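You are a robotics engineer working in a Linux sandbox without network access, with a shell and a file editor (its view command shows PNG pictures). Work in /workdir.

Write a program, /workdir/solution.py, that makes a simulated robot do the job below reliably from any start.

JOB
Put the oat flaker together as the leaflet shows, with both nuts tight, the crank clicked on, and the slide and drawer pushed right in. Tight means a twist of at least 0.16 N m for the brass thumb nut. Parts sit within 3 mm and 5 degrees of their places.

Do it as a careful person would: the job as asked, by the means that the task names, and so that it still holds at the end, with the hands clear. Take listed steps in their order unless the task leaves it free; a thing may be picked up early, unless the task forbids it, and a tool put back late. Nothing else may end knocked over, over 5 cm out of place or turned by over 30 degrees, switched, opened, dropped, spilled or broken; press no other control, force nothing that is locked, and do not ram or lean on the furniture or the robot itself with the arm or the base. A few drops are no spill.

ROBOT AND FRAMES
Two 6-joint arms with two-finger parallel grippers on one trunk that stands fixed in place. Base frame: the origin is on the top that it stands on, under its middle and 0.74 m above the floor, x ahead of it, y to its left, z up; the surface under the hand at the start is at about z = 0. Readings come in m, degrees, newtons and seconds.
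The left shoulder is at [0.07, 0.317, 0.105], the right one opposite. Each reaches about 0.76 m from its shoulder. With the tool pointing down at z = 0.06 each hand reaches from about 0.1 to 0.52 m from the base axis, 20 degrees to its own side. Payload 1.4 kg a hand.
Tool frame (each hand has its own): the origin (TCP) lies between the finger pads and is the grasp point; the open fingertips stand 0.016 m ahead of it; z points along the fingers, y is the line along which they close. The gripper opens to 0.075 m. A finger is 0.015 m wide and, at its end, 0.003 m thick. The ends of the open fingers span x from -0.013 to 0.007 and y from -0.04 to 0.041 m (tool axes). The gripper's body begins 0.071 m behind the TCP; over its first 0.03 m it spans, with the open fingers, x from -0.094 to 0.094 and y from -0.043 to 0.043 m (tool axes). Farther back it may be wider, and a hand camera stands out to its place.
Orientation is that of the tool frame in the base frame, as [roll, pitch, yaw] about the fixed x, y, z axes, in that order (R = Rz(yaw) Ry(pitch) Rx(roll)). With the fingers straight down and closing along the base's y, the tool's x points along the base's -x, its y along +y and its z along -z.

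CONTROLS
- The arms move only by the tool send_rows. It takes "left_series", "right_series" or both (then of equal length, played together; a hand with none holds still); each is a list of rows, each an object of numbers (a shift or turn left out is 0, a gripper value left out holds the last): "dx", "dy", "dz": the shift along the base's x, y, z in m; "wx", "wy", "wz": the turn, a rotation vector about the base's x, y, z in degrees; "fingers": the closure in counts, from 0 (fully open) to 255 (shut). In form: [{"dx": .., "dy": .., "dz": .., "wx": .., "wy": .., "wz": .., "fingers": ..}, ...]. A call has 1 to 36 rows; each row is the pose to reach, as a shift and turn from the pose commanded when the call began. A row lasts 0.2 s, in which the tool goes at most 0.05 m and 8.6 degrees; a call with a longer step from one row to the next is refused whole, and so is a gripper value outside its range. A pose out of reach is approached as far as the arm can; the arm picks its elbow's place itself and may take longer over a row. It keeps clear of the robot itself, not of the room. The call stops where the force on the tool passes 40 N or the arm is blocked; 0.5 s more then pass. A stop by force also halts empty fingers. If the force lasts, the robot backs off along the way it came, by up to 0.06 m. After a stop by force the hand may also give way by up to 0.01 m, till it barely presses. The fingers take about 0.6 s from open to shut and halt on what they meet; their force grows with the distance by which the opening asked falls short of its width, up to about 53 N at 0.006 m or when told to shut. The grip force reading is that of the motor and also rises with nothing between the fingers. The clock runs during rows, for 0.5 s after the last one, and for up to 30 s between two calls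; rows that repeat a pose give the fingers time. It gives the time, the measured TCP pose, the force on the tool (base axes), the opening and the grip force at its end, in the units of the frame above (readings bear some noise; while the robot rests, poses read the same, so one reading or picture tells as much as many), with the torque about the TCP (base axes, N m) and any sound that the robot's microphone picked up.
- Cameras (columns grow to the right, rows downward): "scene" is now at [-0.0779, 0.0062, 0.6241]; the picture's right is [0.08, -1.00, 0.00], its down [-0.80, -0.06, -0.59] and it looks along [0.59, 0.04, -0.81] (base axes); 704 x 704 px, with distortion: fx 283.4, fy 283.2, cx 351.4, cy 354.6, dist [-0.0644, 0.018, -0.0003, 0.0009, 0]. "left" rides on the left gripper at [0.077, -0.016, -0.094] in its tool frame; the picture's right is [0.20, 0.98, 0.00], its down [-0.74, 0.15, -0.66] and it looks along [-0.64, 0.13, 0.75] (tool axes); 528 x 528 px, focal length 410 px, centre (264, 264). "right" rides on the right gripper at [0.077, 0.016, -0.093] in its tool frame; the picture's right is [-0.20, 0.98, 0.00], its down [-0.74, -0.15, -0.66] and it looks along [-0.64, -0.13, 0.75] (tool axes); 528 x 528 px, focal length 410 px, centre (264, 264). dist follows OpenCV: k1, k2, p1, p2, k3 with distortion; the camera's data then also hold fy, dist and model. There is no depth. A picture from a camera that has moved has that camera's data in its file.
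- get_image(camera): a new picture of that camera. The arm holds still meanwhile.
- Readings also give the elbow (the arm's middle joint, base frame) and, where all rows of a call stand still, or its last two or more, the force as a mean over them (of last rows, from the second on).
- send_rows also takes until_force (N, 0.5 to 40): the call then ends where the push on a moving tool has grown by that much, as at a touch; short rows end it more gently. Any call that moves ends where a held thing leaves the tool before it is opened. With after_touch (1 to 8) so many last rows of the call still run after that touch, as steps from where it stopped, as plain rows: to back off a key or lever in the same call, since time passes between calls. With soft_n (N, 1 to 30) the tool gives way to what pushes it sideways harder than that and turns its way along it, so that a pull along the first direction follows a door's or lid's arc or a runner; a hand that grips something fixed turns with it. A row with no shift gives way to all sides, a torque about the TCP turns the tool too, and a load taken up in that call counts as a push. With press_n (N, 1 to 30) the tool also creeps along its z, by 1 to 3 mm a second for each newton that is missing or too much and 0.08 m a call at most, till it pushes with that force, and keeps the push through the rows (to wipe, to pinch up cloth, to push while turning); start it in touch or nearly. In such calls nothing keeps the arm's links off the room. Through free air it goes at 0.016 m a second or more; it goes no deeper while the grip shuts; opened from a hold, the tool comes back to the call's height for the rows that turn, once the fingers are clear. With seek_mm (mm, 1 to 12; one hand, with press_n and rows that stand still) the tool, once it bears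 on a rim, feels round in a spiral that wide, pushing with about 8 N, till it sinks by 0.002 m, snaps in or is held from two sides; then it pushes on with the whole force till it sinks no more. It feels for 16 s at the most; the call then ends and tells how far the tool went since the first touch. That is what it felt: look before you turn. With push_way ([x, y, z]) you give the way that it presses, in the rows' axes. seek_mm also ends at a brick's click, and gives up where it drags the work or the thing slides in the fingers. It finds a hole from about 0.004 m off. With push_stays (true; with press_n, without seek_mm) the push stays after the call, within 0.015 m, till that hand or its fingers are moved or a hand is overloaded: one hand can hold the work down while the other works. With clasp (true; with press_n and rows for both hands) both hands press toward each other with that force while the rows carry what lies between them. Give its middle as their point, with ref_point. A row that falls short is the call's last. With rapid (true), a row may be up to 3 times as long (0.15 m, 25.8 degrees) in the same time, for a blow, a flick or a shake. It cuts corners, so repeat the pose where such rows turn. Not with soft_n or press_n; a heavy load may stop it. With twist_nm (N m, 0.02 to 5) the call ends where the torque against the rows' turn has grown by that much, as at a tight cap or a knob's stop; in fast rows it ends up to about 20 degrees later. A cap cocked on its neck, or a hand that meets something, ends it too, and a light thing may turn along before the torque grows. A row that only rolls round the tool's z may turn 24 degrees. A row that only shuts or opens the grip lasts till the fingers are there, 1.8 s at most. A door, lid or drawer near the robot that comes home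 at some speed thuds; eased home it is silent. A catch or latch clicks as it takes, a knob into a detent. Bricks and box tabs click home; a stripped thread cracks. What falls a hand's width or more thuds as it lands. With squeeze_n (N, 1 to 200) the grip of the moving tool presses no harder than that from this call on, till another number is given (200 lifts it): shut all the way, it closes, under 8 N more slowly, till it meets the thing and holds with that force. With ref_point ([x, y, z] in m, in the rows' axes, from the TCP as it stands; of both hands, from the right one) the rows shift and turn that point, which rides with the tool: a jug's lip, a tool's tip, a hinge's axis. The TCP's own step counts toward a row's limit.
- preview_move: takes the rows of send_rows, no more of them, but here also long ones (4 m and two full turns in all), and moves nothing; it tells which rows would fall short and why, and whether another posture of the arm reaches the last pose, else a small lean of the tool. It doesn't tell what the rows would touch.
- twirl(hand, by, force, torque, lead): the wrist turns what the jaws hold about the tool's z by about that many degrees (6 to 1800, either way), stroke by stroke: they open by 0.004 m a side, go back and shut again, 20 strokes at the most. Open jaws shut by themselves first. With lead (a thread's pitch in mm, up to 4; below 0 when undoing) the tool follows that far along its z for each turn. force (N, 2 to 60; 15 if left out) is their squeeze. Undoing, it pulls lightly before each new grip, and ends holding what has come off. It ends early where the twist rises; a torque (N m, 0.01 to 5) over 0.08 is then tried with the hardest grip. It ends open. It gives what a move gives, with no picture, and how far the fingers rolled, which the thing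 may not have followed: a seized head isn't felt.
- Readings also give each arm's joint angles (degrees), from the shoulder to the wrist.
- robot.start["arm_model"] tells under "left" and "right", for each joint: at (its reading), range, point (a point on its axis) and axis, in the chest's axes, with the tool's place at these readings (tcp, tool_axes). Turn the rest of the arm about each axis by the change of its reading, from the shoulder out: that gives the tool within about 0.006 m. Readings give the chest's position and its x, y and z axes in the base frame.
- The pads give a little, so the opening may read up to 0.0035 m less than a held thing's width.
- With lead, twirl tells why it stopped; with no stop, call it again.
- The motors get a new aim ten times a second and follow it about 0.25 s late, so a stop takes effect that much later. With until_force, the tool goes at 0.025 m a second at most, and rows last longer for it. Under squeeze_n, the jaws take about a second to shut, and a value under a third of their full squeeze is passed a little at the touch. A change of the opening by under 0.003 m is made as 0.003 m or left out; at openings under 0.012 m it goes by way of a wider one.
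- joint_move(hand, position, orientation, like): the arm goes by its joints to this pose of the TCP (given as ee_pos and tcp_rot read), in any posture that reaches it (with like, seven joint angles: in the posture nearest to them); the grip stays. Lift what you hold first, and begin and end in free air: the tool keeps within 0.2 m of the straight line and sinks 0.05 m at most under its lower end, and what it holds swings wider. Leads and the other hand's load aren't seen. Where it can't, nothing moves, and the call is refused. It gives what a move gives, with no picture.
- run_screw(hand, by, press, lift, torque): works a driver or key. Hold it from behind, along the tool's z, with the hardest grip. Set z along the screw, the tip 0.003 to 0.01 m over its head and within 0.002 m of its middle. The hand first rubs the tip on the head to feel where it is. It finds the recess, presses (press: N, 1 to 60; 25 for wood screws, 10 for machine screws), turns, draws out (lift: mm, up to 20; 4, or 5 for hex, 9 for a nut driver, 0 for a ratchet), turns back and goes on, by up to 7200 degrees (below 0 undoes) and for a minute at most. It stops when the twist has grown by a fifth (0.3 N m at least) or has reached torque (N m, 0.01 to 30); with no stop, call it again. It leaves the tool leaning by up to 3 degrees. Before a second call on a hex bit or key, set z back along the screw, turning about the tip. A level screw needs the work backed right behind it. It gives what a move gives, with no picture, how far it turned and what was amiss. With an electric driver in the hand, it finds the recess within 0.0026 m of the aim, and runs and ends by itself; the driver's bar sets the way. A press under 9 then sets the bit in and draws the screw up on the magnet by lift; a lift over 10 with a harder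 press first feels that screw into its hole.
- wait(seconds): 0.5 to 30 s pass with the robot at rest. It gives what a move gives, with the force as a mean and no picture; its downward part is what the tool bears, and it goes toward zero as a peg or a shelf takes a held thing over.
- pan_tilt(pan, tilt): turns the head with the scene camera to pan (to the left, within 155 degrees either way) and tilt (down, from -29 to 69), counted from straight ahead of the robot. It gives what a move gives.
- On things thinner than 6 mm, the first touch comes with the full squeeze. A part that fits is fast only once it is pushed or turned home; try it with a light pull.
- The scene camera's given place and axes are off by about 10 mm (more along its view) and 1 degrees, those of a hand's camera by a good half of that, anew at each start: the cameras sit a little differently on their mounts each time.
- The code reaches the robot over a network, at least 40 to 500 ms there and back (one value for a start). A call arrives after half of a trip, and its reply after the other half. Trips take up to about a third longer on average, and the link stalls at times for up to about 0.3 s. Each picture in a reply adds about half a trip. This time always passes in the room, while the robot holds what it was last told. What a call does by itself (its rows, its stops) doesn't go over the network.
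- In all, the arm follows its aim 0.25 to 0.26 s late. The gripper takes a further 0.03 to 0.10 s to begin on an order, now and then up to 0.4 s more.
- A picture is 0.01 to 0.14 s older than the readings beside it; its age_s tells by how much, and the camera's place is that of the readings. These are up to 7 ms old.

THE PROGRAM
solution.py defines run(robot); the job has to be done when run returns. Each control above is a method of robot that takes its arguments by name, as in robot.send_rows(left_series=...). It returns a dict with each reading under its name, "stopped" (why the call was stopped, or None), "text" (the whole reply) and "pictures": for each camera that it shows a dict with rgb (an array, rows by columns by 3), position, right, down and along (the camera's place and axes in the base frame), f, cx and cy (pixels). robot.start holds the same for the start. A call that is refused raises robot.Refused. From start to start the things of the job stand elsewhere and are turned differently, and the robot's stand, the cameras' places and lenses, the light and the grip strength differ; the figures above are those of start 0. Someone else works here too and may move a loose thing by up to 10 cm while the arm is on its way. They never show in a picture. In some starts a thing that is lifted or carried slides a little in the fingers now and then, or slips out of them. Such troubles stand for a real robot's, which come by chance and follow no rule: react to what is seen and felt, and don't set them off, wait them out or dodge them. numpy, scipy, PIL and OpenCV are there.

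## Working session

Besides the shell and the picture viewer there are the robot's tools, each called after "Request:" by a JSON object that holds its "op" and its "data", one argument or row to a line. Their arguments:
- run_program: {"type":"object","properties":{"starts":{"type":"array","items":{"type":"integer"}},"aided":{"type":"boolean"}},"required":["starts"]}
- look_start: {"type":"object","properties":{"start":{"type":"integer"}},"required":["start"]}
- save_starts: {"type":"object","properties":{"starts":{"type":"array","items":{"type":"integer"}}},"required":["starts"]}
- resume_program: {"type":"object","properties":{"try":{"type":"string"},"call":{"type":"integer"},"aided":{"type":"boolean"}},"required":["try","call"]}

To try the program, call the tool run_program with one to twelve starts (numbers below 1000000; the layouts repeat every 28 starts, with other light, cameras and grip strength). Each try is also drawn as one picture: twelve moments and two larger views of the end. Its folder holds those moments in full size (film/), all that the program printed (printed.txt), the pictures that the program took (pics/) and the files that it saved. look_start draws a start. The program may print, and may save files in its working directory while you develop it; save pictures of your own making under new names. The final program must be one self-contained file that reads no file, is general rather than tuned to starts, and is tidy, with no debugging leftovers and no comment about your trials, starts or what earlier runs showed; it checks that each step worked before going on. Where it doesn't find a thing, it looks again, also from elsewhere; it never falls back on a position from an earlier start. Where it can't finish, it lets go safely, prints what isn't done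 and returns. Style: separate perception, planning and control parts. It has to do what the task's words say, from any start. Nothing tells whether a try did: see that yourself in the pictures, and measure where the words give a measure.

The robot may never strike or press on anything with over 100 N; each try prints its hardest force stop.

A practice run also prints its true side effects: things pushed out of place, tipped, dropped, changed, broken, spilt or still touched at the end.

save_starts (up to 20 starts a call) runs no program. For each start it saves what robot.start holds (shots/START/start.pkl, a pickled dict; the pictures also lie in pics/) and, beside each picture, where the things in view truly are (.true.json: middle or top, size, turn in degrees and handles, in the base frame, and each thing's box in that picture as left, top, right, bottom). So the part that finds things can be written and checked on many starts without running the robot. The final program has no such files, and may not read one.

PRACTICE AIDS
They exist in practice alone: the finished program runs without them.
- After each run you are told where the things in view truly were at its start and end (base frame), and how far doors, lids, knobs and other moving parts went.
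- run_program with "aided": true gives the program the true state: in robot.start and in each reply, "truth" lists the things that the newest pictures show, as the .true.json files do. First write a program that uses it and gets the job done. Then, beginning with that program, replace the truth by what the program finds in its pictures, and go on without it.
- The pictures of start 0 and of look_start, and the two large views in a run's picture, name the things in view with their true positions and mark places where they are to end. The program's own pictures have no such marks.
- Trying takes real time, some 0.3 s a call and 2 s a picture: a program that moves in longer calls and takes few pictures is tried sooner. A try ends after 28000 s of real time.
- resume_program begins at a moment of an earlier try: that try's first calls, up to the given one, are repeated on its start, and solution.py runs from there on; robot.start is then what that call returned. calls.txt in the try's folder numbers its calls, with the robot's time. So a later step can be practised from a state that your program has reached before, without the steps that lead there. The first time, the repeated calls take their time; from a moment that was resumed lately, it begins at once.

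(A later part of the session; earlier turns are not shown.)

View /workdir/view/a.png

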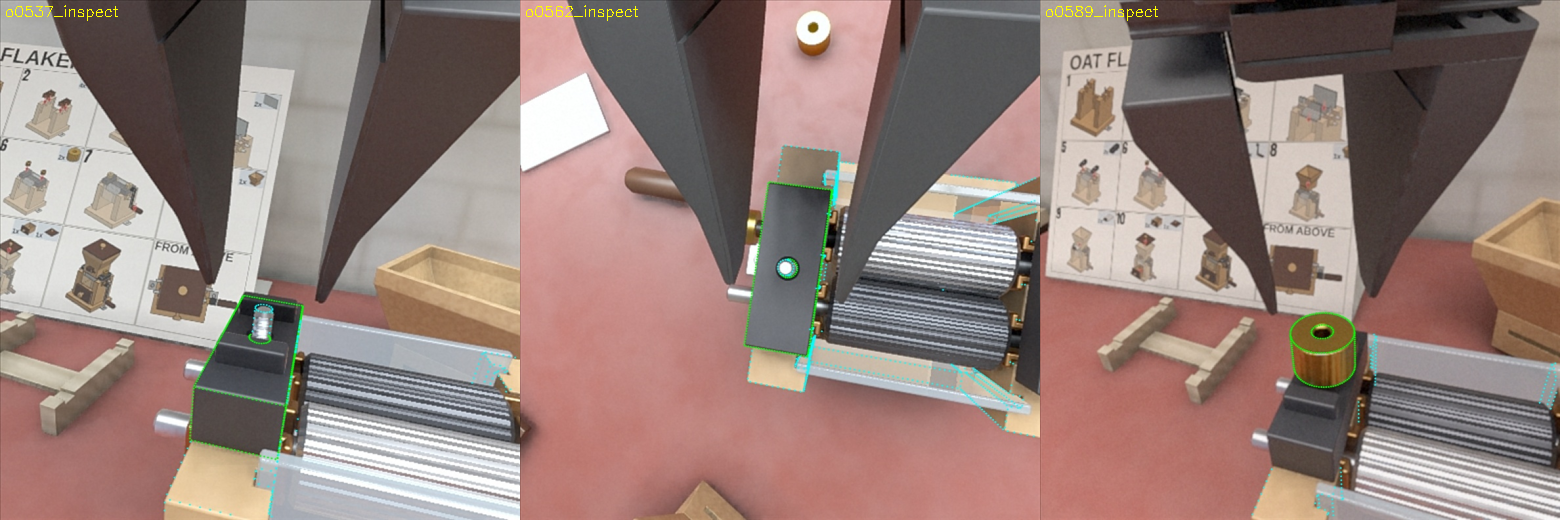

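```bash
cd /workdir; ls; wc -l src/*
```

```text
dev
old
pics
runs
shots
snap
solution.py
src
start0
view
    94 src/a_geometry.py
   127 src/b_shapes.py
   145 src/c_parts.py
    81 src/d_kinematics.py
   235 src/e_world.py
   232 src/f_vision.py
   300 src/g_perception.py
   153 src/g_survey.py
   511 src/h_planning.py
   176 src/h_seats.py
   180 src/i_control.py
   281 src/j_skills.py
   236 src/k_handling.py
   118 src/l_fastening.py
   143 src/m_job.py
  3012 total
```

```bash
cd /workdir; cat src/c_parts.py src/e_world.py src/h_seats.py
```

```text
# =====================================================================================
# The things, in millimetres.  Each is drawn as it sits in the flaker: x to the back, y to the left.
# =====================================================================================

BOTH = (1, -1)
CHEEK_TOP, STUD_TOP, STUD_Y, SLOT_X, GROOVE_X = 130.5, 157.6, 51.3, 15.55, 38.15
SLOT_FLOOR, GROOVE_FLOOR, BASE_TOP, CHEEK_IN, CHEEK_OUT, CHEEK_END = 107.9, 78.8, 17.8, 39.35, 63.15, 50.0
HOPPER_TOP, HOPPER_FRONT, MOUTH = 106.2, 42.0, (20.1, 25.0)


def circle(axis, middle, radius, level):
    corners = ring(axis, middle, radius, level)
    return np.vstack([corners, corners[:1]])


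def knob(axis, middle, radius, start, end):
    edge = np.sign(end - start)
    return lathed(axis, middle, [(start, radius - 3), (start + edge, radius - 1), (start + 3 * edge, radius),
                                 (end - 3 * edge, radius), (end - edge, radius - 1), (end, radius - 3)], 0.3, 20)


def frame_shape():
    solids = [block((-75.3, 59.6), (-75.3, 75.3), (1.5, BASE_TOP)),
              block((41.8, CHEEK_END), (-CHEEK_IN, CHEEK_IN), (BASE_TOP, 76.1)), block((-3, 23), (-101, 101), (0, 7), 0)]
    for side in BOTH:
        ys, upper = (CHEEK_IN * side, CHEEK_OUT * side), (GROOVE_FLOOR, CHEEK_TOP)
        solids += [block((-CHEEK_END, CHEEK_END), ys, (BASE_TOP, GROOVE_FLOOR)),
                   block((-24.1, 24.1), ys, (GROOVE_FLOOR, SLOT_FLOOR)), block((-7, 7), ys, (SLOT_FLOOR, CHEEK_TOP)),
                   rod(2, (0, side * STUD_Y), 2.8, (CHEEK_TOP, STUD_TOP), 0.7, 18)]
        for end in BOTH:
            solids += [block((24.1 * end, 35.8 * end), ys, upper), block((40.5 * end, CHEEK_END * end), ys, upper),
                       block((35.8 * end, 40.5 * end), (44.3 * side, CHEEK_OUT * side), upper)]
    return Shape(solids, spacing=0.0025)


def bush_shape():
    solids = [block((-4.7, 4.7), (-15.4, 15.4), (0.3, 5.6), 0.6)]
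    for side in BOTH:
        solids.append(block((4.7 * side, 8 * side), (-15.4, 15.4), (0.3, 21.4)))
        solids += [block((8 * side, 10.85 * side), (13 * end, 15.4 * end), (0.3, 21.4)) for end in BOTH]
    return Shape(solids, spacing=0.001)


def roller_shape(right_end, *collar):
    drum = lathed(1, (0, 0), [(-34, 14), (-33, 15), (33, 15), (34, 14)], 0.6)
    return Shape([drum, rod(1, (0, 0), 4, (-right_end, 80), sides=18), *collar], spacing=0.0015)


def clamp_shape():
    feet = [block((end * SLOT_X - 3.3, end * SLOT_X + 3.3), (-8.1, 8.1), (-7.5, 0)) for end in BOTH]
    return Shape([block((-31, 31), (-12, 12), (0, 17)), *feet], [circle(2, (0, 0), 3.5, 17)], 0.001)


def crank_shape():
    grip = lathed(1, (0, -75), [(-20, 7.5), (-23, 9.6), (-72, 9.6), (-75, 7.5)], 0.7, 20)
    arm = Solid(np.vstack([ring(1, (0, z), 6.7, y, 16) for z in (0, -75) for y in (-19.7, -13.7)]))
    return Shape([rod(1, (0, 0), 10, (-19.7, 0)), arm, grip], spacing=0.0012)


def hopper_shape():
    solids = [block((31.8 * end, 35.2 * end), (-36, 36), (-6, 0), 0.5) for end in BOTH]
    sections = ((HOPPER_FRONT, 37.8, 40), (31.9, 20.8, 40), (60.2, 60.2, 92.7), (54.3, 54.3, 92.7))
    for side in BOTH:
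        wall = (54.3 * side, 60.2 * side)
        solids += [block(wall, (-60.2, 60.2), (92.7, HOPPER_TOP)), block((-54.3, 54.3), wall, (92.7, HOPPER_TOP)),
                   block((31.9 * side, HOPPER_FRONT * side), (-37.8, 37.8), (0, 40)),
                   block((-31.9, 31.9), (20.8 * side, 37.8 * side), (0, 40)),
                   Solid([(x * side, y * end, z) for x, y, z in sections for end in BOTH]),
                   Solid([(x * end, y * side, z) for x, y, z in sections for end in BOTH])]
    slot = [(-HOPPER_FRONT, 26.4 * side, MOUTH[level]) for side, level in ((1, 0), (-1, 0), (-1, 1), (1, 1), (1, 0))]
    return Shape(solids, [slot])


def slide_shape():
    return Shape([block((0, 78.2), (-25.5, 25.5), (0, 3.4)), block((-15.5, 0), (-14.45, 14.45), (0, 17.2))], spacing=0.0012)


def drawer_shape():
    solids = [block((0, 90.2), (-38.2, 38.2), (0, 3.5)), block((-7.85, 0), (-45.9, 45.9), (0, 56.5))]
    solids += [block((0, 90.2), (38.2 * side, 33.5 * side), (3.5, 51.2)) for side in BOTH]
    solids += [block(xs, (-33.5, 33.5), (3.5, 51.2)) for xs in ((0, 3.7), (85.5, 90.2))]
    return Shape(solids + [rod(0, (0, 29.8), 5.5, (-7.85, -18.7), 0.5, 18), knob(0, (0, 29.8), 11, -18.7, -30.1)])


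def lid_shape():
    return Shape([block((-61.2, 61.2), (-61.2, 61.2), (0, 7.8)), block((-53.2, 53.2), (-53.2, 53.2), (-6, 0), 0.3),
                  rod(2, (0, 0), 6.1, (7.8, 25.5), 0.5, 18), knob(2, (0, 0), 12.9, 25.5, 32.7)])


def rest_shape():
    bars = [block((-47, 47), (side * 46, side * 58), (0, 24), 0.5) for side in BOTH]
    return Shape(bars + [block((-12, 12), (-46, 46), (0, 4.2), 0.3)])


def leaflet_shape():
    board = [(x + thickness, y, z) for x, z in ((0, 0), (137, 264)) for y in (-211, 211) for thickness in (0, 2)]
    return Shape([Solid(board), block((2, 190), (-211, 211), (0, 3), 0)], spacing=0.006)


FRAME, BUSH, CLAMP, CRANK = frame_shape(), bush_shape(), clamp_shape(), crank_shape()
HOPPER, SLIDE, DRAWER, LID, REST = hopper_shape(), slide_shape(), drawer_shape(), lid_shape(), rest_shape()
SHORT_ROLLER = roller_shape(80)
LONG_ROLLER = roller_shape(92, rod(1, (0, 0), 8, (-80, -72), 1.5))
LEAFLET, BOWL = leaflet_shape(), Shape([lathed(2, (0, 0), [(0, 35), (35, 72), (74, 95)])], spacing=0.004)
GUARD = Shape([block((-1.9, 1.9), (-43.5, 43.5), (0, 60))], spacing=0.0015, clear=True)
GUARD_BLOCK = Shape([block((-38, 38), (-30, 30), (0, 17.7))])
NUT = Shape([rod(2, (0, 0), 11.9, (0, 16))], [circle(2, (0, 0), 4.1, z) for z in (0, 16)], 0.001)

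FINGER_OUTLINE = np.array([(-57.9, 2.86, -43.8), (-16.65, 0.05, 1.85), (-4.2, 0.05, 15.6), (6.1, 0.05, 15.65),
                           (6.85, 2.7, 16), (7, 7.55, -11.6), (7.1, 22.9, -48.8)])


@functools.lru_cache(maxsize=None)
def hand_shape(opening_mm):
    """The fingers and the gripper's body in the tool frame; they only hide other things."""
    knee = [(-28, 1, -11.6), (-28, 7.5, -11.6), (7, 0.5, -11.6), FINGER_OUTLINE[5]]
    blade = [*FINGER_OUTLINE[1:5], (-4.2, 2.7, 15.6), *knee]
    root = [(7.2, 30, -68), (7.2, 2.5, -68), (-85, 3, -68), (-85, 26, -68), *knee]
    solids = [Solid((np.array(points) + [0, opening_mm / 2, 0]) * [1, side, 1], 0)
              for points in (blade, root) for side in BOTH]
    return Shape(solids + [block((-97, 8), (-48, 48), (-92, -66), 0), rod(2, (-44, 0), 32, (-92, -180), 0, 8)])


def outline_shape(opening_mm):
    """The outline of the fingers as the hand's own camera sees it."""
    lines = [(FINGER_OUTLINE + [0, opening_mm / 2, 0]) * [1, side, 1] for side in BOTH]
    return Shape([block((-94, 8), (-48, 48), (-110, -100), 0)], lines, 0.001)


FINGER_SECTIONS = [(14.2, -5.4, 3), (11, -8.4, 3.3), (7, -12, 4), (2, -16.5, 5), (-4, -22, 6), (-12, -29, 8),
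                   (-22, -38, 12), (-34, -49, 17), (-48, -62, 23), (-60, -97, 25)]
BODY_SPHERES = [(x, y, -82, 20) for x in (-80, -45, -10) for y in (-26, 0, 26)] + [
    (x, 35 * side, -77, 11) for x in (-87, -62, -27) for side in BOTH] + [
    (-44, 0, -112, 34), (-44, 0, -150, 38), (10, 0, -112, 14), (35, 0, -110, 14), (60, 0, -108, 14)]


@functools.lru_cache(maxsize=None)
def hand_spheres(opening_mm, camera_y_mm):
    """Rows of x, y, z, radius that cover the hand, in the tool frame."""
    rows = BODY_SPHERES + [(87, camera_y_mm, -105, 20)]
    for z, far, thickness in FINGER_SECTIONS:
        radius = thickness / 2
        for x in np.linspace(far + radius, 7 - radius, int((7 - far - thickness) / max(4, 1.6 * radius)) + 2):
            rows += [(x, side * (opening_mm / 2 + radius), z, radius) for side in BOTH]
    return np.array(rows) * MM
# =====================================================================================
# The world: the kinds of part, the ways to hold them, and where everything is believed to be
# =====================================================================================

FINGERTIP = 0.016


def pinches(centre, closing, width, depths, cost=0.0, along=None, leans=range(-180, 180, 10)):
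    """Grasps that close along one axis, with the fingertips reaching so many mm past the centre.

    Gives rows of (tool pose in the part's frame, width, cost), one for each lean about the closing
    axis, counted from the direction given as along.
    """
    closing = unit(closing)
    if along is None:
        along = -Z if abs(closing[2]) < 0.5 else X
    rows = []
    for lean, depth, side in itertools.product(leans, depths, BOTH):
        z = turn(closing, lean)[:3, :3] @ along
        rotation = np.stack([np.cross(side * closing, z), side * closing, z], 1)
        position = np.array(centre) * MM + z * (depth * MM - FINGERTIP)
        rows.append((pose(position, rotation), width * MM, cost + 0.5 * (depths[0] - depth)))
    return rows


def turns(axis, step, period=360):
    return [turn(axis, angle) for angle in np.arange(0, period, step)]


def fingers_fit(shape, grasp, width):
    spheres = hand_spheres(int(width / MM) + 5, 0)
    return (shape.distance(apply(grasp, spheres[:, :3])) > spheres[:, 3]).all()


def on_table(shape, T):
    return lifted(T, -apply(T, shape.corners)[:, 2].min())


class Kind:
    """A sort of thing.

    lying lists the turns in which it can rest on the table, the usual one first, and it is set down in
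    the first so many of them; alike lists the turns that leave it looking the same; the tint is its redness
    and yellowness against the table's.  What is set out facing the robot is turned from it by the angle
    named facing at the most.
    """

    def __init__(self, name, shape, count=1, tint=None, lying=(np.eye(4),), halting=1, alike=(np.eye(4),), grasps=(),
                 facing=180):
        self.name, self.shape, self.count, self.tint = name, shape, count, tint
        self.alike, self.facing = list(alike), facing
        self.lying = [on_table(shape, T) for T in lying]
        self.halting = self.lying[:halting]
        grasps = [row for row in grasps if fingers_fit(shape, *row[:2])]
        self.grasps, self.widths, self.costs = (np.array([row[k] for row in grasps]) for k in range(3))

    def yaws(self, place, step, most=180):
        """The turns about the upright that make a difference to a thing that lies so."""
        up = place[2, :3]
        yaws = np.arange(0, 360 / sum(up @ T[:3, :3] @ up > 0.99 for T in self.alike), step)
        return yaws[np.abs(wrap(yaws)) <= most]

    def at(self, spot, yaw, lying):
        """The pose in which its middle is over a spot on the table."""
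        place = turn(Z, yaw) @ lying
        return shift(*(spot - apply(place, self.shape.middle))[:2]) @ place


def roller_grasps():
    return [row for spin in turns(Y, 15) for y in (-12, 0, 12) for row in
            pinches((0, y, 0), spin[:3, 0], 30, [5], abs(y) / 6, -spin[:3, 2], range(-40, 41, 20))]


def round_grasps(height, width, depths):
    return [row for spin in turns(Z, 15, 180) for row in
            pinches((0, 0, height), spin[:3, 0], width, depths, leans=range(-60, 61, 10))]


def hopper_grasps():
    """Pinches of the rim that stay above the funnel's slope, however they lean, and of the neck."""
    leans = range(-60, 61, 10)
    rim = [(lifted(T, 0.096 - apply(T, FINGER_OUTLINE[1:4] * MM)[:, 2].min()), width, cost) for side in turns(Z, 90)
           for T, width, cost in pinches(side[:3, :3] @ [57.25, 0, 100], side[:3, 0], 5.9, [5.5], leans=leans)]
    return rim + [row for side in BOTH for row in pinches((0, 29.3 * side, 8), Y, 17, [8], along=Z, leans=leans)]


def drawer_grasps():
    leans = range(-60, 61, 10)
    sides = [row for side in BOTH for x, cost in ((20, 0), (45, 1)) for row in
             pinches((x, 35.85 * side, 40), Y, 4.7, [8], cost, leans=leans)]
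    ends = [row for x, width in ((-2.1, 11.5), (87.85, 4.7)) for row in
            pinches((x, 0, 46), X, width, [8, 4], 1, leans=leans)]
    knob = [row for spin in turns(X, 22.5, 180) for row in
            pinches((-24.4, 0, 29.8), spin[:3, 1], 22, [4], 40, X, range(-80, 81, 20))]
    return sides + ends + knob


def crank_grasps():
    plate = [row for side in BOTH for row in pinches((0, -16.7, -35), Y, 6, [4], 1, side * X, range(-50, 51, 10))]
    handle = [row for y, cost in ((-58, 0), (-42, 1)) for row in pinches((0, y, -75), Z, 19.2, [6], cost)]
    return plate + handle + pinches((0, -11, 0), X, 20, [5], along=Y, leans=range(-45, 46, 5))


HALF_TURNS = turns(Z, 180)
WEIGHTS = {"bush": 0.4, "short roller": 2.8, "long roller": 2.9, "guard": 0.2, "clamp": 0.5, "nut": 0.5, "crank": 0.8,
           "hopper": 2.2, "slide": 0.6, "drawer": 0.95, "lid": 1.2}
KINDS = {kind.name: kind for kind in (
    Kind("leaflet", LEAFLET, tint=(0.21, -0.02), facing=10), Kind("frame", FRAME, tint=(0.48, 0.22), facing=60),
    Kind("hopper", HOPPER, tint=(0.56, 0.24), grasps=hopper_grasps(),
         lying=[np.eye(4), turn(X, 76.4), turn(X, -76.4), turn(Y, 78.9), turn(Y, -78.9), turn(X, 180)]),
    Kind("bowl", BOWL, tint=(0.2, -0.06), alike=turns(Z, 15)),
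    Kind("drawer", DRAWER, tint=(0.54, 0.2), grasps=drawer_grasps(),
         lying=[np.eye(4), *(turn(Y, 4.9) @ turn(X, 90 * side) for side in BOTH), turn(Y, 90), turn(Y, 176.6)]),
    Kind("lid", LID, tint=(0.54, 0.09), alike=turns(Z, 90), grasps=round_grasps(29, 25.8, [8])),
    Kind("roller rest", REST), Kind("guard block", GUARD_BLOCK, alike=HALF_TURNS),
    Kind("long roller", LONG_ROLLER, alike=turns(Y, 15), grasps=roller_grasps()),
    Kind("short roller", SHORT_ROLLER, alike=[flip @ spin for flip in HALF_TURNS for spin in turns(Y, 15)],
         grasps=roller_grasps()),
    Kind("guard", GUARD, 2, alike=HALF_TURNS, halting=0,
         grasps=pinches((0, 0, 50), X, 3.8, [7, 4], leans=range(-60, 61, 10))),
    Kind("slide", SLIDE, tint=(0.21, -0.05), lying=[np.eye(4), turn(Y, 170)],
         grasps=[row for z, along in ((10, -Z), (5, Z)) for row in
                 pinches((-8.5, 0, z), Y, 28.8, [4], 0, along, range(-70, 71, 10))]),
    Kind("clamp", CLAMP, 2, (0.22, -0.11), alike=HALF_TURNS, lying=[np.eye(4), turn(X, 180), turn(X, 90)],
         grasps=pinches((0, 0, 10), Y, 24, [5, 3]) + pinches((0, 0, 8.5), X, 62, [4], 5)),
    Kind("crank", CRANK, tint=(0.42, -0.02), grasps=crank_grasps(), facing=60,
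         lying=[turn(Y, -90), turn(X, -79.2), turn(Y, 90)], halting=2),
    Kind("nut", NUT, 2, (0.75, 0.56), alike=turns(Z, 15), lying=[np.eye(4), turn(X, 90)],
         grasps=round_grasps(9, 23.8, [4])),
    Kind("bush", BUSH, 4, (1.04, 0.35), alike=HALF_TURNS,
         grasps=pinches((0, 0, 10), Y, 30.8, [5.5, 3.5]) + pinches((0, 0, 13), X, 19, [4], 4),
         lying=[np.eye(4), turn(X, 180), turn(Y, 90), turn(X, 90)]))}
STANDS = {
    "full roller rest": (("roller rest", np.eye(4)), ("long roller", shift(-0.0313, 0, 0.024)),
                         ("short roller", shift(0.0313, 0, 0.024))),
    "full guard block": (("guard block", np.eye(4)), ("guard", shift(-0.024, 0, 0.005)), ("guard", shift(0.024, 0, 0.005)))}
KINDS.update({name: Kind(name, merged([(KINDS[member].shape, T) for member, T in STANDS[name]]), tint=(0.25, -0.03), **more)
              for name, more in zip(STANDS, ({"facing": 60}, {"alike": HALF_TURNS}))})
STOOD = {member: name for name, members in STANDS.items() for member, _ in members}
SET_OUT = [kind for kind in KINDS.values() if kind.name not in STOOD]


class Thing:
    """One thing in the room.  While an arm holds it, its pose follows from that arm's."""

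    def __init__(self, kind, place):
        self.kind, self.shape = kind, kind.shape
        self.place, self.fitted, self.tumbled = place, False, False
        self.holder = self.grasp = self.grip = self.grasped = self.width = None

    @property
    def pose(self):
        return self.place if self.holder is None else self.holder.pose @ self.grip

    @property
    def middle(self):
        return apply(self.pose, self.shape.middle)

    @property
    def dropped(self):
        return self.holder.opening < 0.5 * self.width

    @property
    def askew(self):
        """Whether it lies otherwise than it usually does."""
        return self.pose[2, :3] @ self.kind.lying[0][2, :3] < 0.99

    @property
    def top(self):
        return apply(self.pose, self.shape.corners)[:, 2].max()

    def distance(self, points):
        return self.shape.distance(apply(inverse(self.pose), points))


def obstacle(place, xs, ys, zs):
    return Thing(Kind("obstacle", Shape([block(xs, ys, zs, 0)])), place)


class World:
    """The frame, the other things and the two arms."""

    def __init__(self, arms):
        self.arms, self.frame = arms, None
        self.forget()

    def forget(self):
        """Strikes off everything but the robot's own trunk, mast and plates, and the frame if that has been found."""
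        self.table, self.lost = None, []
        self.things = [obstacle(np.eye(4), (-50, 50), (-50, 50), (0, 50)),
                       obstacle(np.eye(4), (-110, 25), (-25, 25), (0, 700))]
        self.things += [obstacle(arm.nominal.mount, (-38, 38), (-102, 102), (0, 2)) for arm in self.arms]
        self.things += [self.frame] if self.frame else []

    def add(self, name, place):
        self.things.append(Thing(KINDS[name], place))
        return self.things[-1]

    def lose(self, thing):
        """Strikes a thing off that is not where it was thought to be."""
        self.lost.append(thing)
        self.things.remove(thing)

    def unpack(self, stand):
        """Counts a stand and the parts on it as separate things from now on."""
        self.things.remove(stand)
        for name, T in STANDS[stand.kind.name]:
            self.add(name, stand.place @ T)

    def missing(self, kind):
        return len(self.named(kind.name)) < kind.count

    def taken(self, point, but):
        """Whether a point lies in some other thing."""
        return any(norm(point - thing.middle) < 0.012 or thing.distance(point[None])[0] < 0.002
                   for thing in self.things if thing is not but)

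    def named(self, name):
        return [thing for thing in self.things if thing.kind.name == name]

    def is_loose(self, thing):
        return thing.kind.name in KINDS and thing is not self.frame and not thing.fitted and not thing.holder

    def loose(self, name):
        return [thing for thing in self.named(name) if not thing.fitted]

    def movable(self):
        """The loose parts that may be put elsewhere for a while."""
        return [thing for name in WEIGHTS if name not in STOOD for thing in self.loose(name)]

    def other(self, arm):
        return self.arms[1] if arm is self.arms[0] else self.arms[0]

    def load(self, arm):
        return next((thing for thing in self.things if thing.holder is arm), None)
# =====================================================================================
# Planning: the places of the parts in the flaker, and the ways into them
# =====================================================================================

AXLE_HEIGHT, CLAMP_TOP, GUARD_TOP = SLOT_FLOOR + 9.6, CHEEK_TOP + 17, GROOVE_FLOOR + 60
THREAD_LENGTH, THREAD_PITCH = 6.5, 1.0


class Seat(Stop):
    """The place of a part, given in millimetres in the axes of the base that takes it, and the way into it.

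    The part goes in by the depth along inward.  The entry lists shifts, and turns about its leading edge,
    from the pose in which that edge is at the mouth: the first, which is reached from the standoff, hovers
    over it, and the last is well in.  A part that stays behind that by more than the lag has caught on the
    rim.  The hand lets go where the part is still out by so much.  The view gives the distance, elevation
    and azimuth from which a seat is best seen; if there is one, the free hand looks on from there.  A part
    that is seen to be within the slack of its place sits in it.
    """

    def __init__(self, base, origin, alike, inward, depth, edge, entry, out=0, way=(0, 0, 30), gap=3, push=0.0, view=None,
                 slack=2.4, standoff=None, lag=None):
        self.base, self.axes, self.edge = base, base.place[:3, :3], apply(base.place, np.add(origin, edge) * MM)
        self.inward, self.depth, self.entry = self.axes @ inward, depth * MM, np.array(entry, float)
        self.home, self.push, self.view = base.place @ pose(np.array(origin) * MM) @ alike, push, view
        self.play, self.slack, self.mouth = max(1.4 * out, 2 * push) * MM, slack * MM, self.edge - self.depth * self.inward
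        self.lag = lag * MM if lag else 0.4 * (self.depth - self.out(self.at(self.entry[-1])))
        standoff = self.axes @ (-12 * inward if standoff is None else standoff) * MM
        route = [pose(standoff) @ self.at(self.entry[0]), self.at(self.entry[2]), self.at(self.entry[-1])]
        super().__init__(self.out_by(out * MM), self.axes @ way * MM, gap * MM, route, self.mouth)

    def out_by(self, length):
        return pose(-length * self.inward) @ self.home

    def at(self, row):
        moved = self.mouth + self.axes @ row[:3] * MM
        return pose(moved) @ turn(self.axes @ row[3:], 1.0) @ pose(-self.edge) @ self.home

    def out(self, place):
        """How far the leading edge of a part in this pose still has to go."""
        return (self.edge - apply(place @ inverse(self.home), self.edge)) @ self.inward

    def distance(self, thing):
        return norm(thing.middle - apply(self.home, thing.shape.middle))

    def resting(self, _place):
        """The pose at home that is nearest to the given one."""
        return self.home

    def guesses(self, believed):
        """Poses in which a part may have come to rest that was let go in the given one."""
        outs = sorted(np.arange(0, self.depth + 0.002, 0.004), key=lambda out: abs(out - self.out(believed)))
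        return [believed] + [self.out_by(out) for out in outs[:8]]

    def holds(self, thing, out=0.0):
        """Whether a part sits as it should, if need be short of home by up to the given length."""
        place = pose(-np.clip(self.out(thing.place), 0, out) * self.inward) @ self.resting(thing.place)
        off = norm(thing.middle - apply(place, thing.shape.middle))
        return off < self.slack + 0.05 * out and norm(difference(place, thing.place)[3:]) < 4 + 40 * out


class Axle(Seat):
    """The crank's seat, in which it is free to swing."""

    def admits(self, tools):
        """Only a hand that is behind the hub can push hard enough."""
        return (tools[:, :3, 2] @ self.inward > 0.7) & (np.linalg.norm(tools[:, :3, 3] - self.edge, axis=1) < 0.04)

    def swung(self, angle):
        return pose(self.edge) @ pose(rotation=self.axes) @ turn(Y, angle)

    def swing(self, place):
        return np.degrees(np.arctan2(*(self.axes.T @ place[:3, 2])[[0, 2]]))

    def resting(self, place):
        return self.swung(self.swing(place))

    def guesses(self, believed):
        return [self.swung(angle) for angle in sorted(range(-48, 49, 6), key=abs)] + [believed]


def slot_entry(inward, side, tilt, offset, weave):
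    """Dips one edge into a slot, sweeps it to the wall on that side, weaves along it and sets the part straight."""
    rows = [(-offset, -4, 0, 1), (-offset, 0, 0, 1), (-offset, 2.6, 0, 1), (-offset / 2, 2.8, 0, 1), (0.5, 3, 0, 1),
            (3.5, 3.2, 0, 1), (4, 3.4, 0.6, 1), (4, 3.6, 1, 1), (4, 3.8, 0, 1), (4, 4, -1, 0.9), (4, 5, 0, 0.7),
            (4, 6.5, 0.4, 0.5), (3, 8.5, -0.3, 0.3), (2, 10.5, 0, 0.15)]
    across = np.cross(side, inward)
    return [np.r_[side * sweep + inward * into + across * weave * off, across * tilt * part]
            for sweep, into, off, part in rows]


def corner_entry(inward, sides, tilts, offsets, deep, scales):
    """Dips one corner in, sweeps it into the corner of the hole, and takes out the second tilt, then the first.

    The third tilt, about the way in, keeps the far corner off the wall till it has dipped in as well.
    """
    rows = np.array([(0, 0, -4, 1, 1, 1), (0, 0, 0, 1, 1, 1), (0, 0, 2.5, 1, 1, 1), (0, 0, 3, 1, 1, 1),
                     (3, 3, 3.3, 1, 1, 1), (4, 4, 3.6, 1, 0.65, 0.85), (4, 4, 3.8, 1, 0.3, 0.7), (4, 3, 4, 1, -0.1, 0.5),
                     (4, 2, 4.5, 0.8, -0.2, 0), (4, 0, 5.5, 0.6, 0, 0), (3, -1, 7, 0.4, 0, 0), (2, 1, 9, 0.2, 0, 0),
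                     (1, 0, 12, 0.05, 0, 0), (0, 0, 15, 0, 0, 0)])
    shifts = np.minimum(rows[:, :3] * scales, [np.inf, np.inf, deep])
    shifts[:3, :2] -= offsets
    axes = np.vstack([np.cross(sides, inward), np.cross(sides[1], sides[0])])
    return np.c_[shifts @ np.vstack([sides, inward]), rows[:, 3:] * tilts @ axes]


def peg_entry(inward, side, tilt, deep):
    """Hooks the low rim of a hole over a peg, draws it against the peg from that side and sets the part straight."""
    rows = [(1.5, -4, 1), (1.5, -1, 1), (1.5, 1, 1), (1, 2.2, 1), (-1.5, 2.6, 1), (-4, 3, 1), (-5, 3.5, 0.8),
            (-4, 4.5, 0.5), (-2, 0.7 * deep, 0.25), (0, deep, 0)]
    return [np.r_[side * sweep + inward * into, np.cross(side, inward) * tilt * part] for sweep, into, part in rows]


def straight_entry(inward, deep):
    return [np.r_[inward * into, 0, 0, 0] for into in (-4, 0, deep / 3, 2 * deep / 3, deep)]


def bush_seats(frame, end, side):
    return [Seat(frame, (end * SLOT_X, side * STUD_Y, SLOT_FLOOR), alike, -Z, CHEEK_TOP - SLOT_FLOOR, 8 * end * X,
                 slot_entry(-Z, end * X, 18, 4.5, 5)) for alike in HALF_TURNS]


def roller_seats(frame, end, name):
    return [Seat(frame, (end * SLOT_X, 0, AXLE_HEIGHT), alike, -Z, CHEEK_TOP - AXLE_HEIGHT + 14, (0, 34, -15),
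                 slot_entry(-Z, Y, 5, 2.5, 0) + straight_entry(-Z, 24)[-2:], gap=2, slack=5.5)
            for alike in KINDS[name].alike]


def guard_seats(frame, end):
    return [Seat(frame, (end * GROOVE_X, 0, GROOVE_FLOOR), alike, -Z, CHEEK_TOP - GROOVE_FLOOR, (-1.9, 43.5 * side, 0),
                 corner_entry(-Z, (-X, side * Y), (24, 6, 2.2), (3.3, 1.8), 15, (1, 1, 1.35)), gap=2, slack=4)
            for alike in HALF_TURNS for side in BOTH]


def block_seats(block):
    """The places of the guards in the block that they come in."""
    return [Seat(block, T[:3, 3] / MM, alike, -Z, 12.7, (-1.9 * side, 0, 0), slot_entry(-Z, -side * X, 20, 1.9, 0), gap=2)
            for _, T in STANDS["full guard block"][1:] for alike in HALF_TURNS for side in BOTH]


def clamp_seats(frame, side):
    return [Seat(frame, (0, side * STUD_Y, CHEEK_TOP), alike, -Z, STUD_TOP - CHEEK_TOP, (0, 0, 0), peg_entry(-Z, -X, 12, 9))
            for alike in HALF_TURNS]


def nut_seats(frame, side):
    return [Seat(frame, (0, side * STUD_Y, CLAMP_TOP), alike, -Z, STUD_TOP - CLAMP_TOP, (0, 0, 0), straight_entry(-Z, 7),
                 out=THREAD_LENGTH, gap=4) for alike in KINDS["nut"].alike]


def crank_seats(frame):
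    return [Axle(frame, (-SLOT_X, -80, AXLE_HEIGHT), np.eye(4), Y, 12, (0, 0, 0), peg_entry(Y, Z, 10, 9), way=(0, -22, 12),
                 gap=4, push=2.0, slack=4.5)]


def hopper_seats(frame):
    return [Seat(frame, (0, 0, GUARD_TOP), np.eye(4), -Z, 31, (0, 0, -6), straight_entry(-Z, 33), way=(0, 0, 22), gap=5,
                 view=(0.2, 15, 45), lag=6.5)]


def slide_seats(hopper):
    return [Seat(hopper, (-HOPPER_FRONT, 0, MOUTH[0] + 0.4), np.eye(4), X, 78.2, (78.2, 25.5 * side, 0),
                 corner_entry(X, (-Z, side * Y), (12, 6, 0), (1.5, 1.8), 7, (0.8, 0.6, 1)), out=40, way=(-15, 0, 20),
                 view=(0.17, 20, 50)) for side in BOTH]


def drawer_seats(frame):
    return [Seat(frame, (-CHEEK_END, 0, BASE_TOP + 0.7), np.eye(4), X, 90.2, (90.2, 38.2 * side, 0),
                 np.array(slot_entry(X, side * Y, 8, 4, 0)) * [2, 1, 1, 1, 1, 1] + [0, 0, 3, 0, 0, 0], out=48,
                 way=(0, 0, 18), gap=5, view=(0.2, 25, 45), standoff=(-4, 0, 12)) for side in BOTH]


def lid_seats(hopper):
    return [Seat(hopper, (0, 0, HOPPER_TOP), alike, -Z, 6, (-53.2, 53.2 * side, -6),
                 corner_entry(-Z, (-X, side * Y), (4, 3, 0), (2, 2), 8, (0.5, 0.5, 1)), way=(-15, 0, 15),
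                 view=(0.22, 5, 45))
            for alike in KINDS["lid"].alike for side in BOTH]
```

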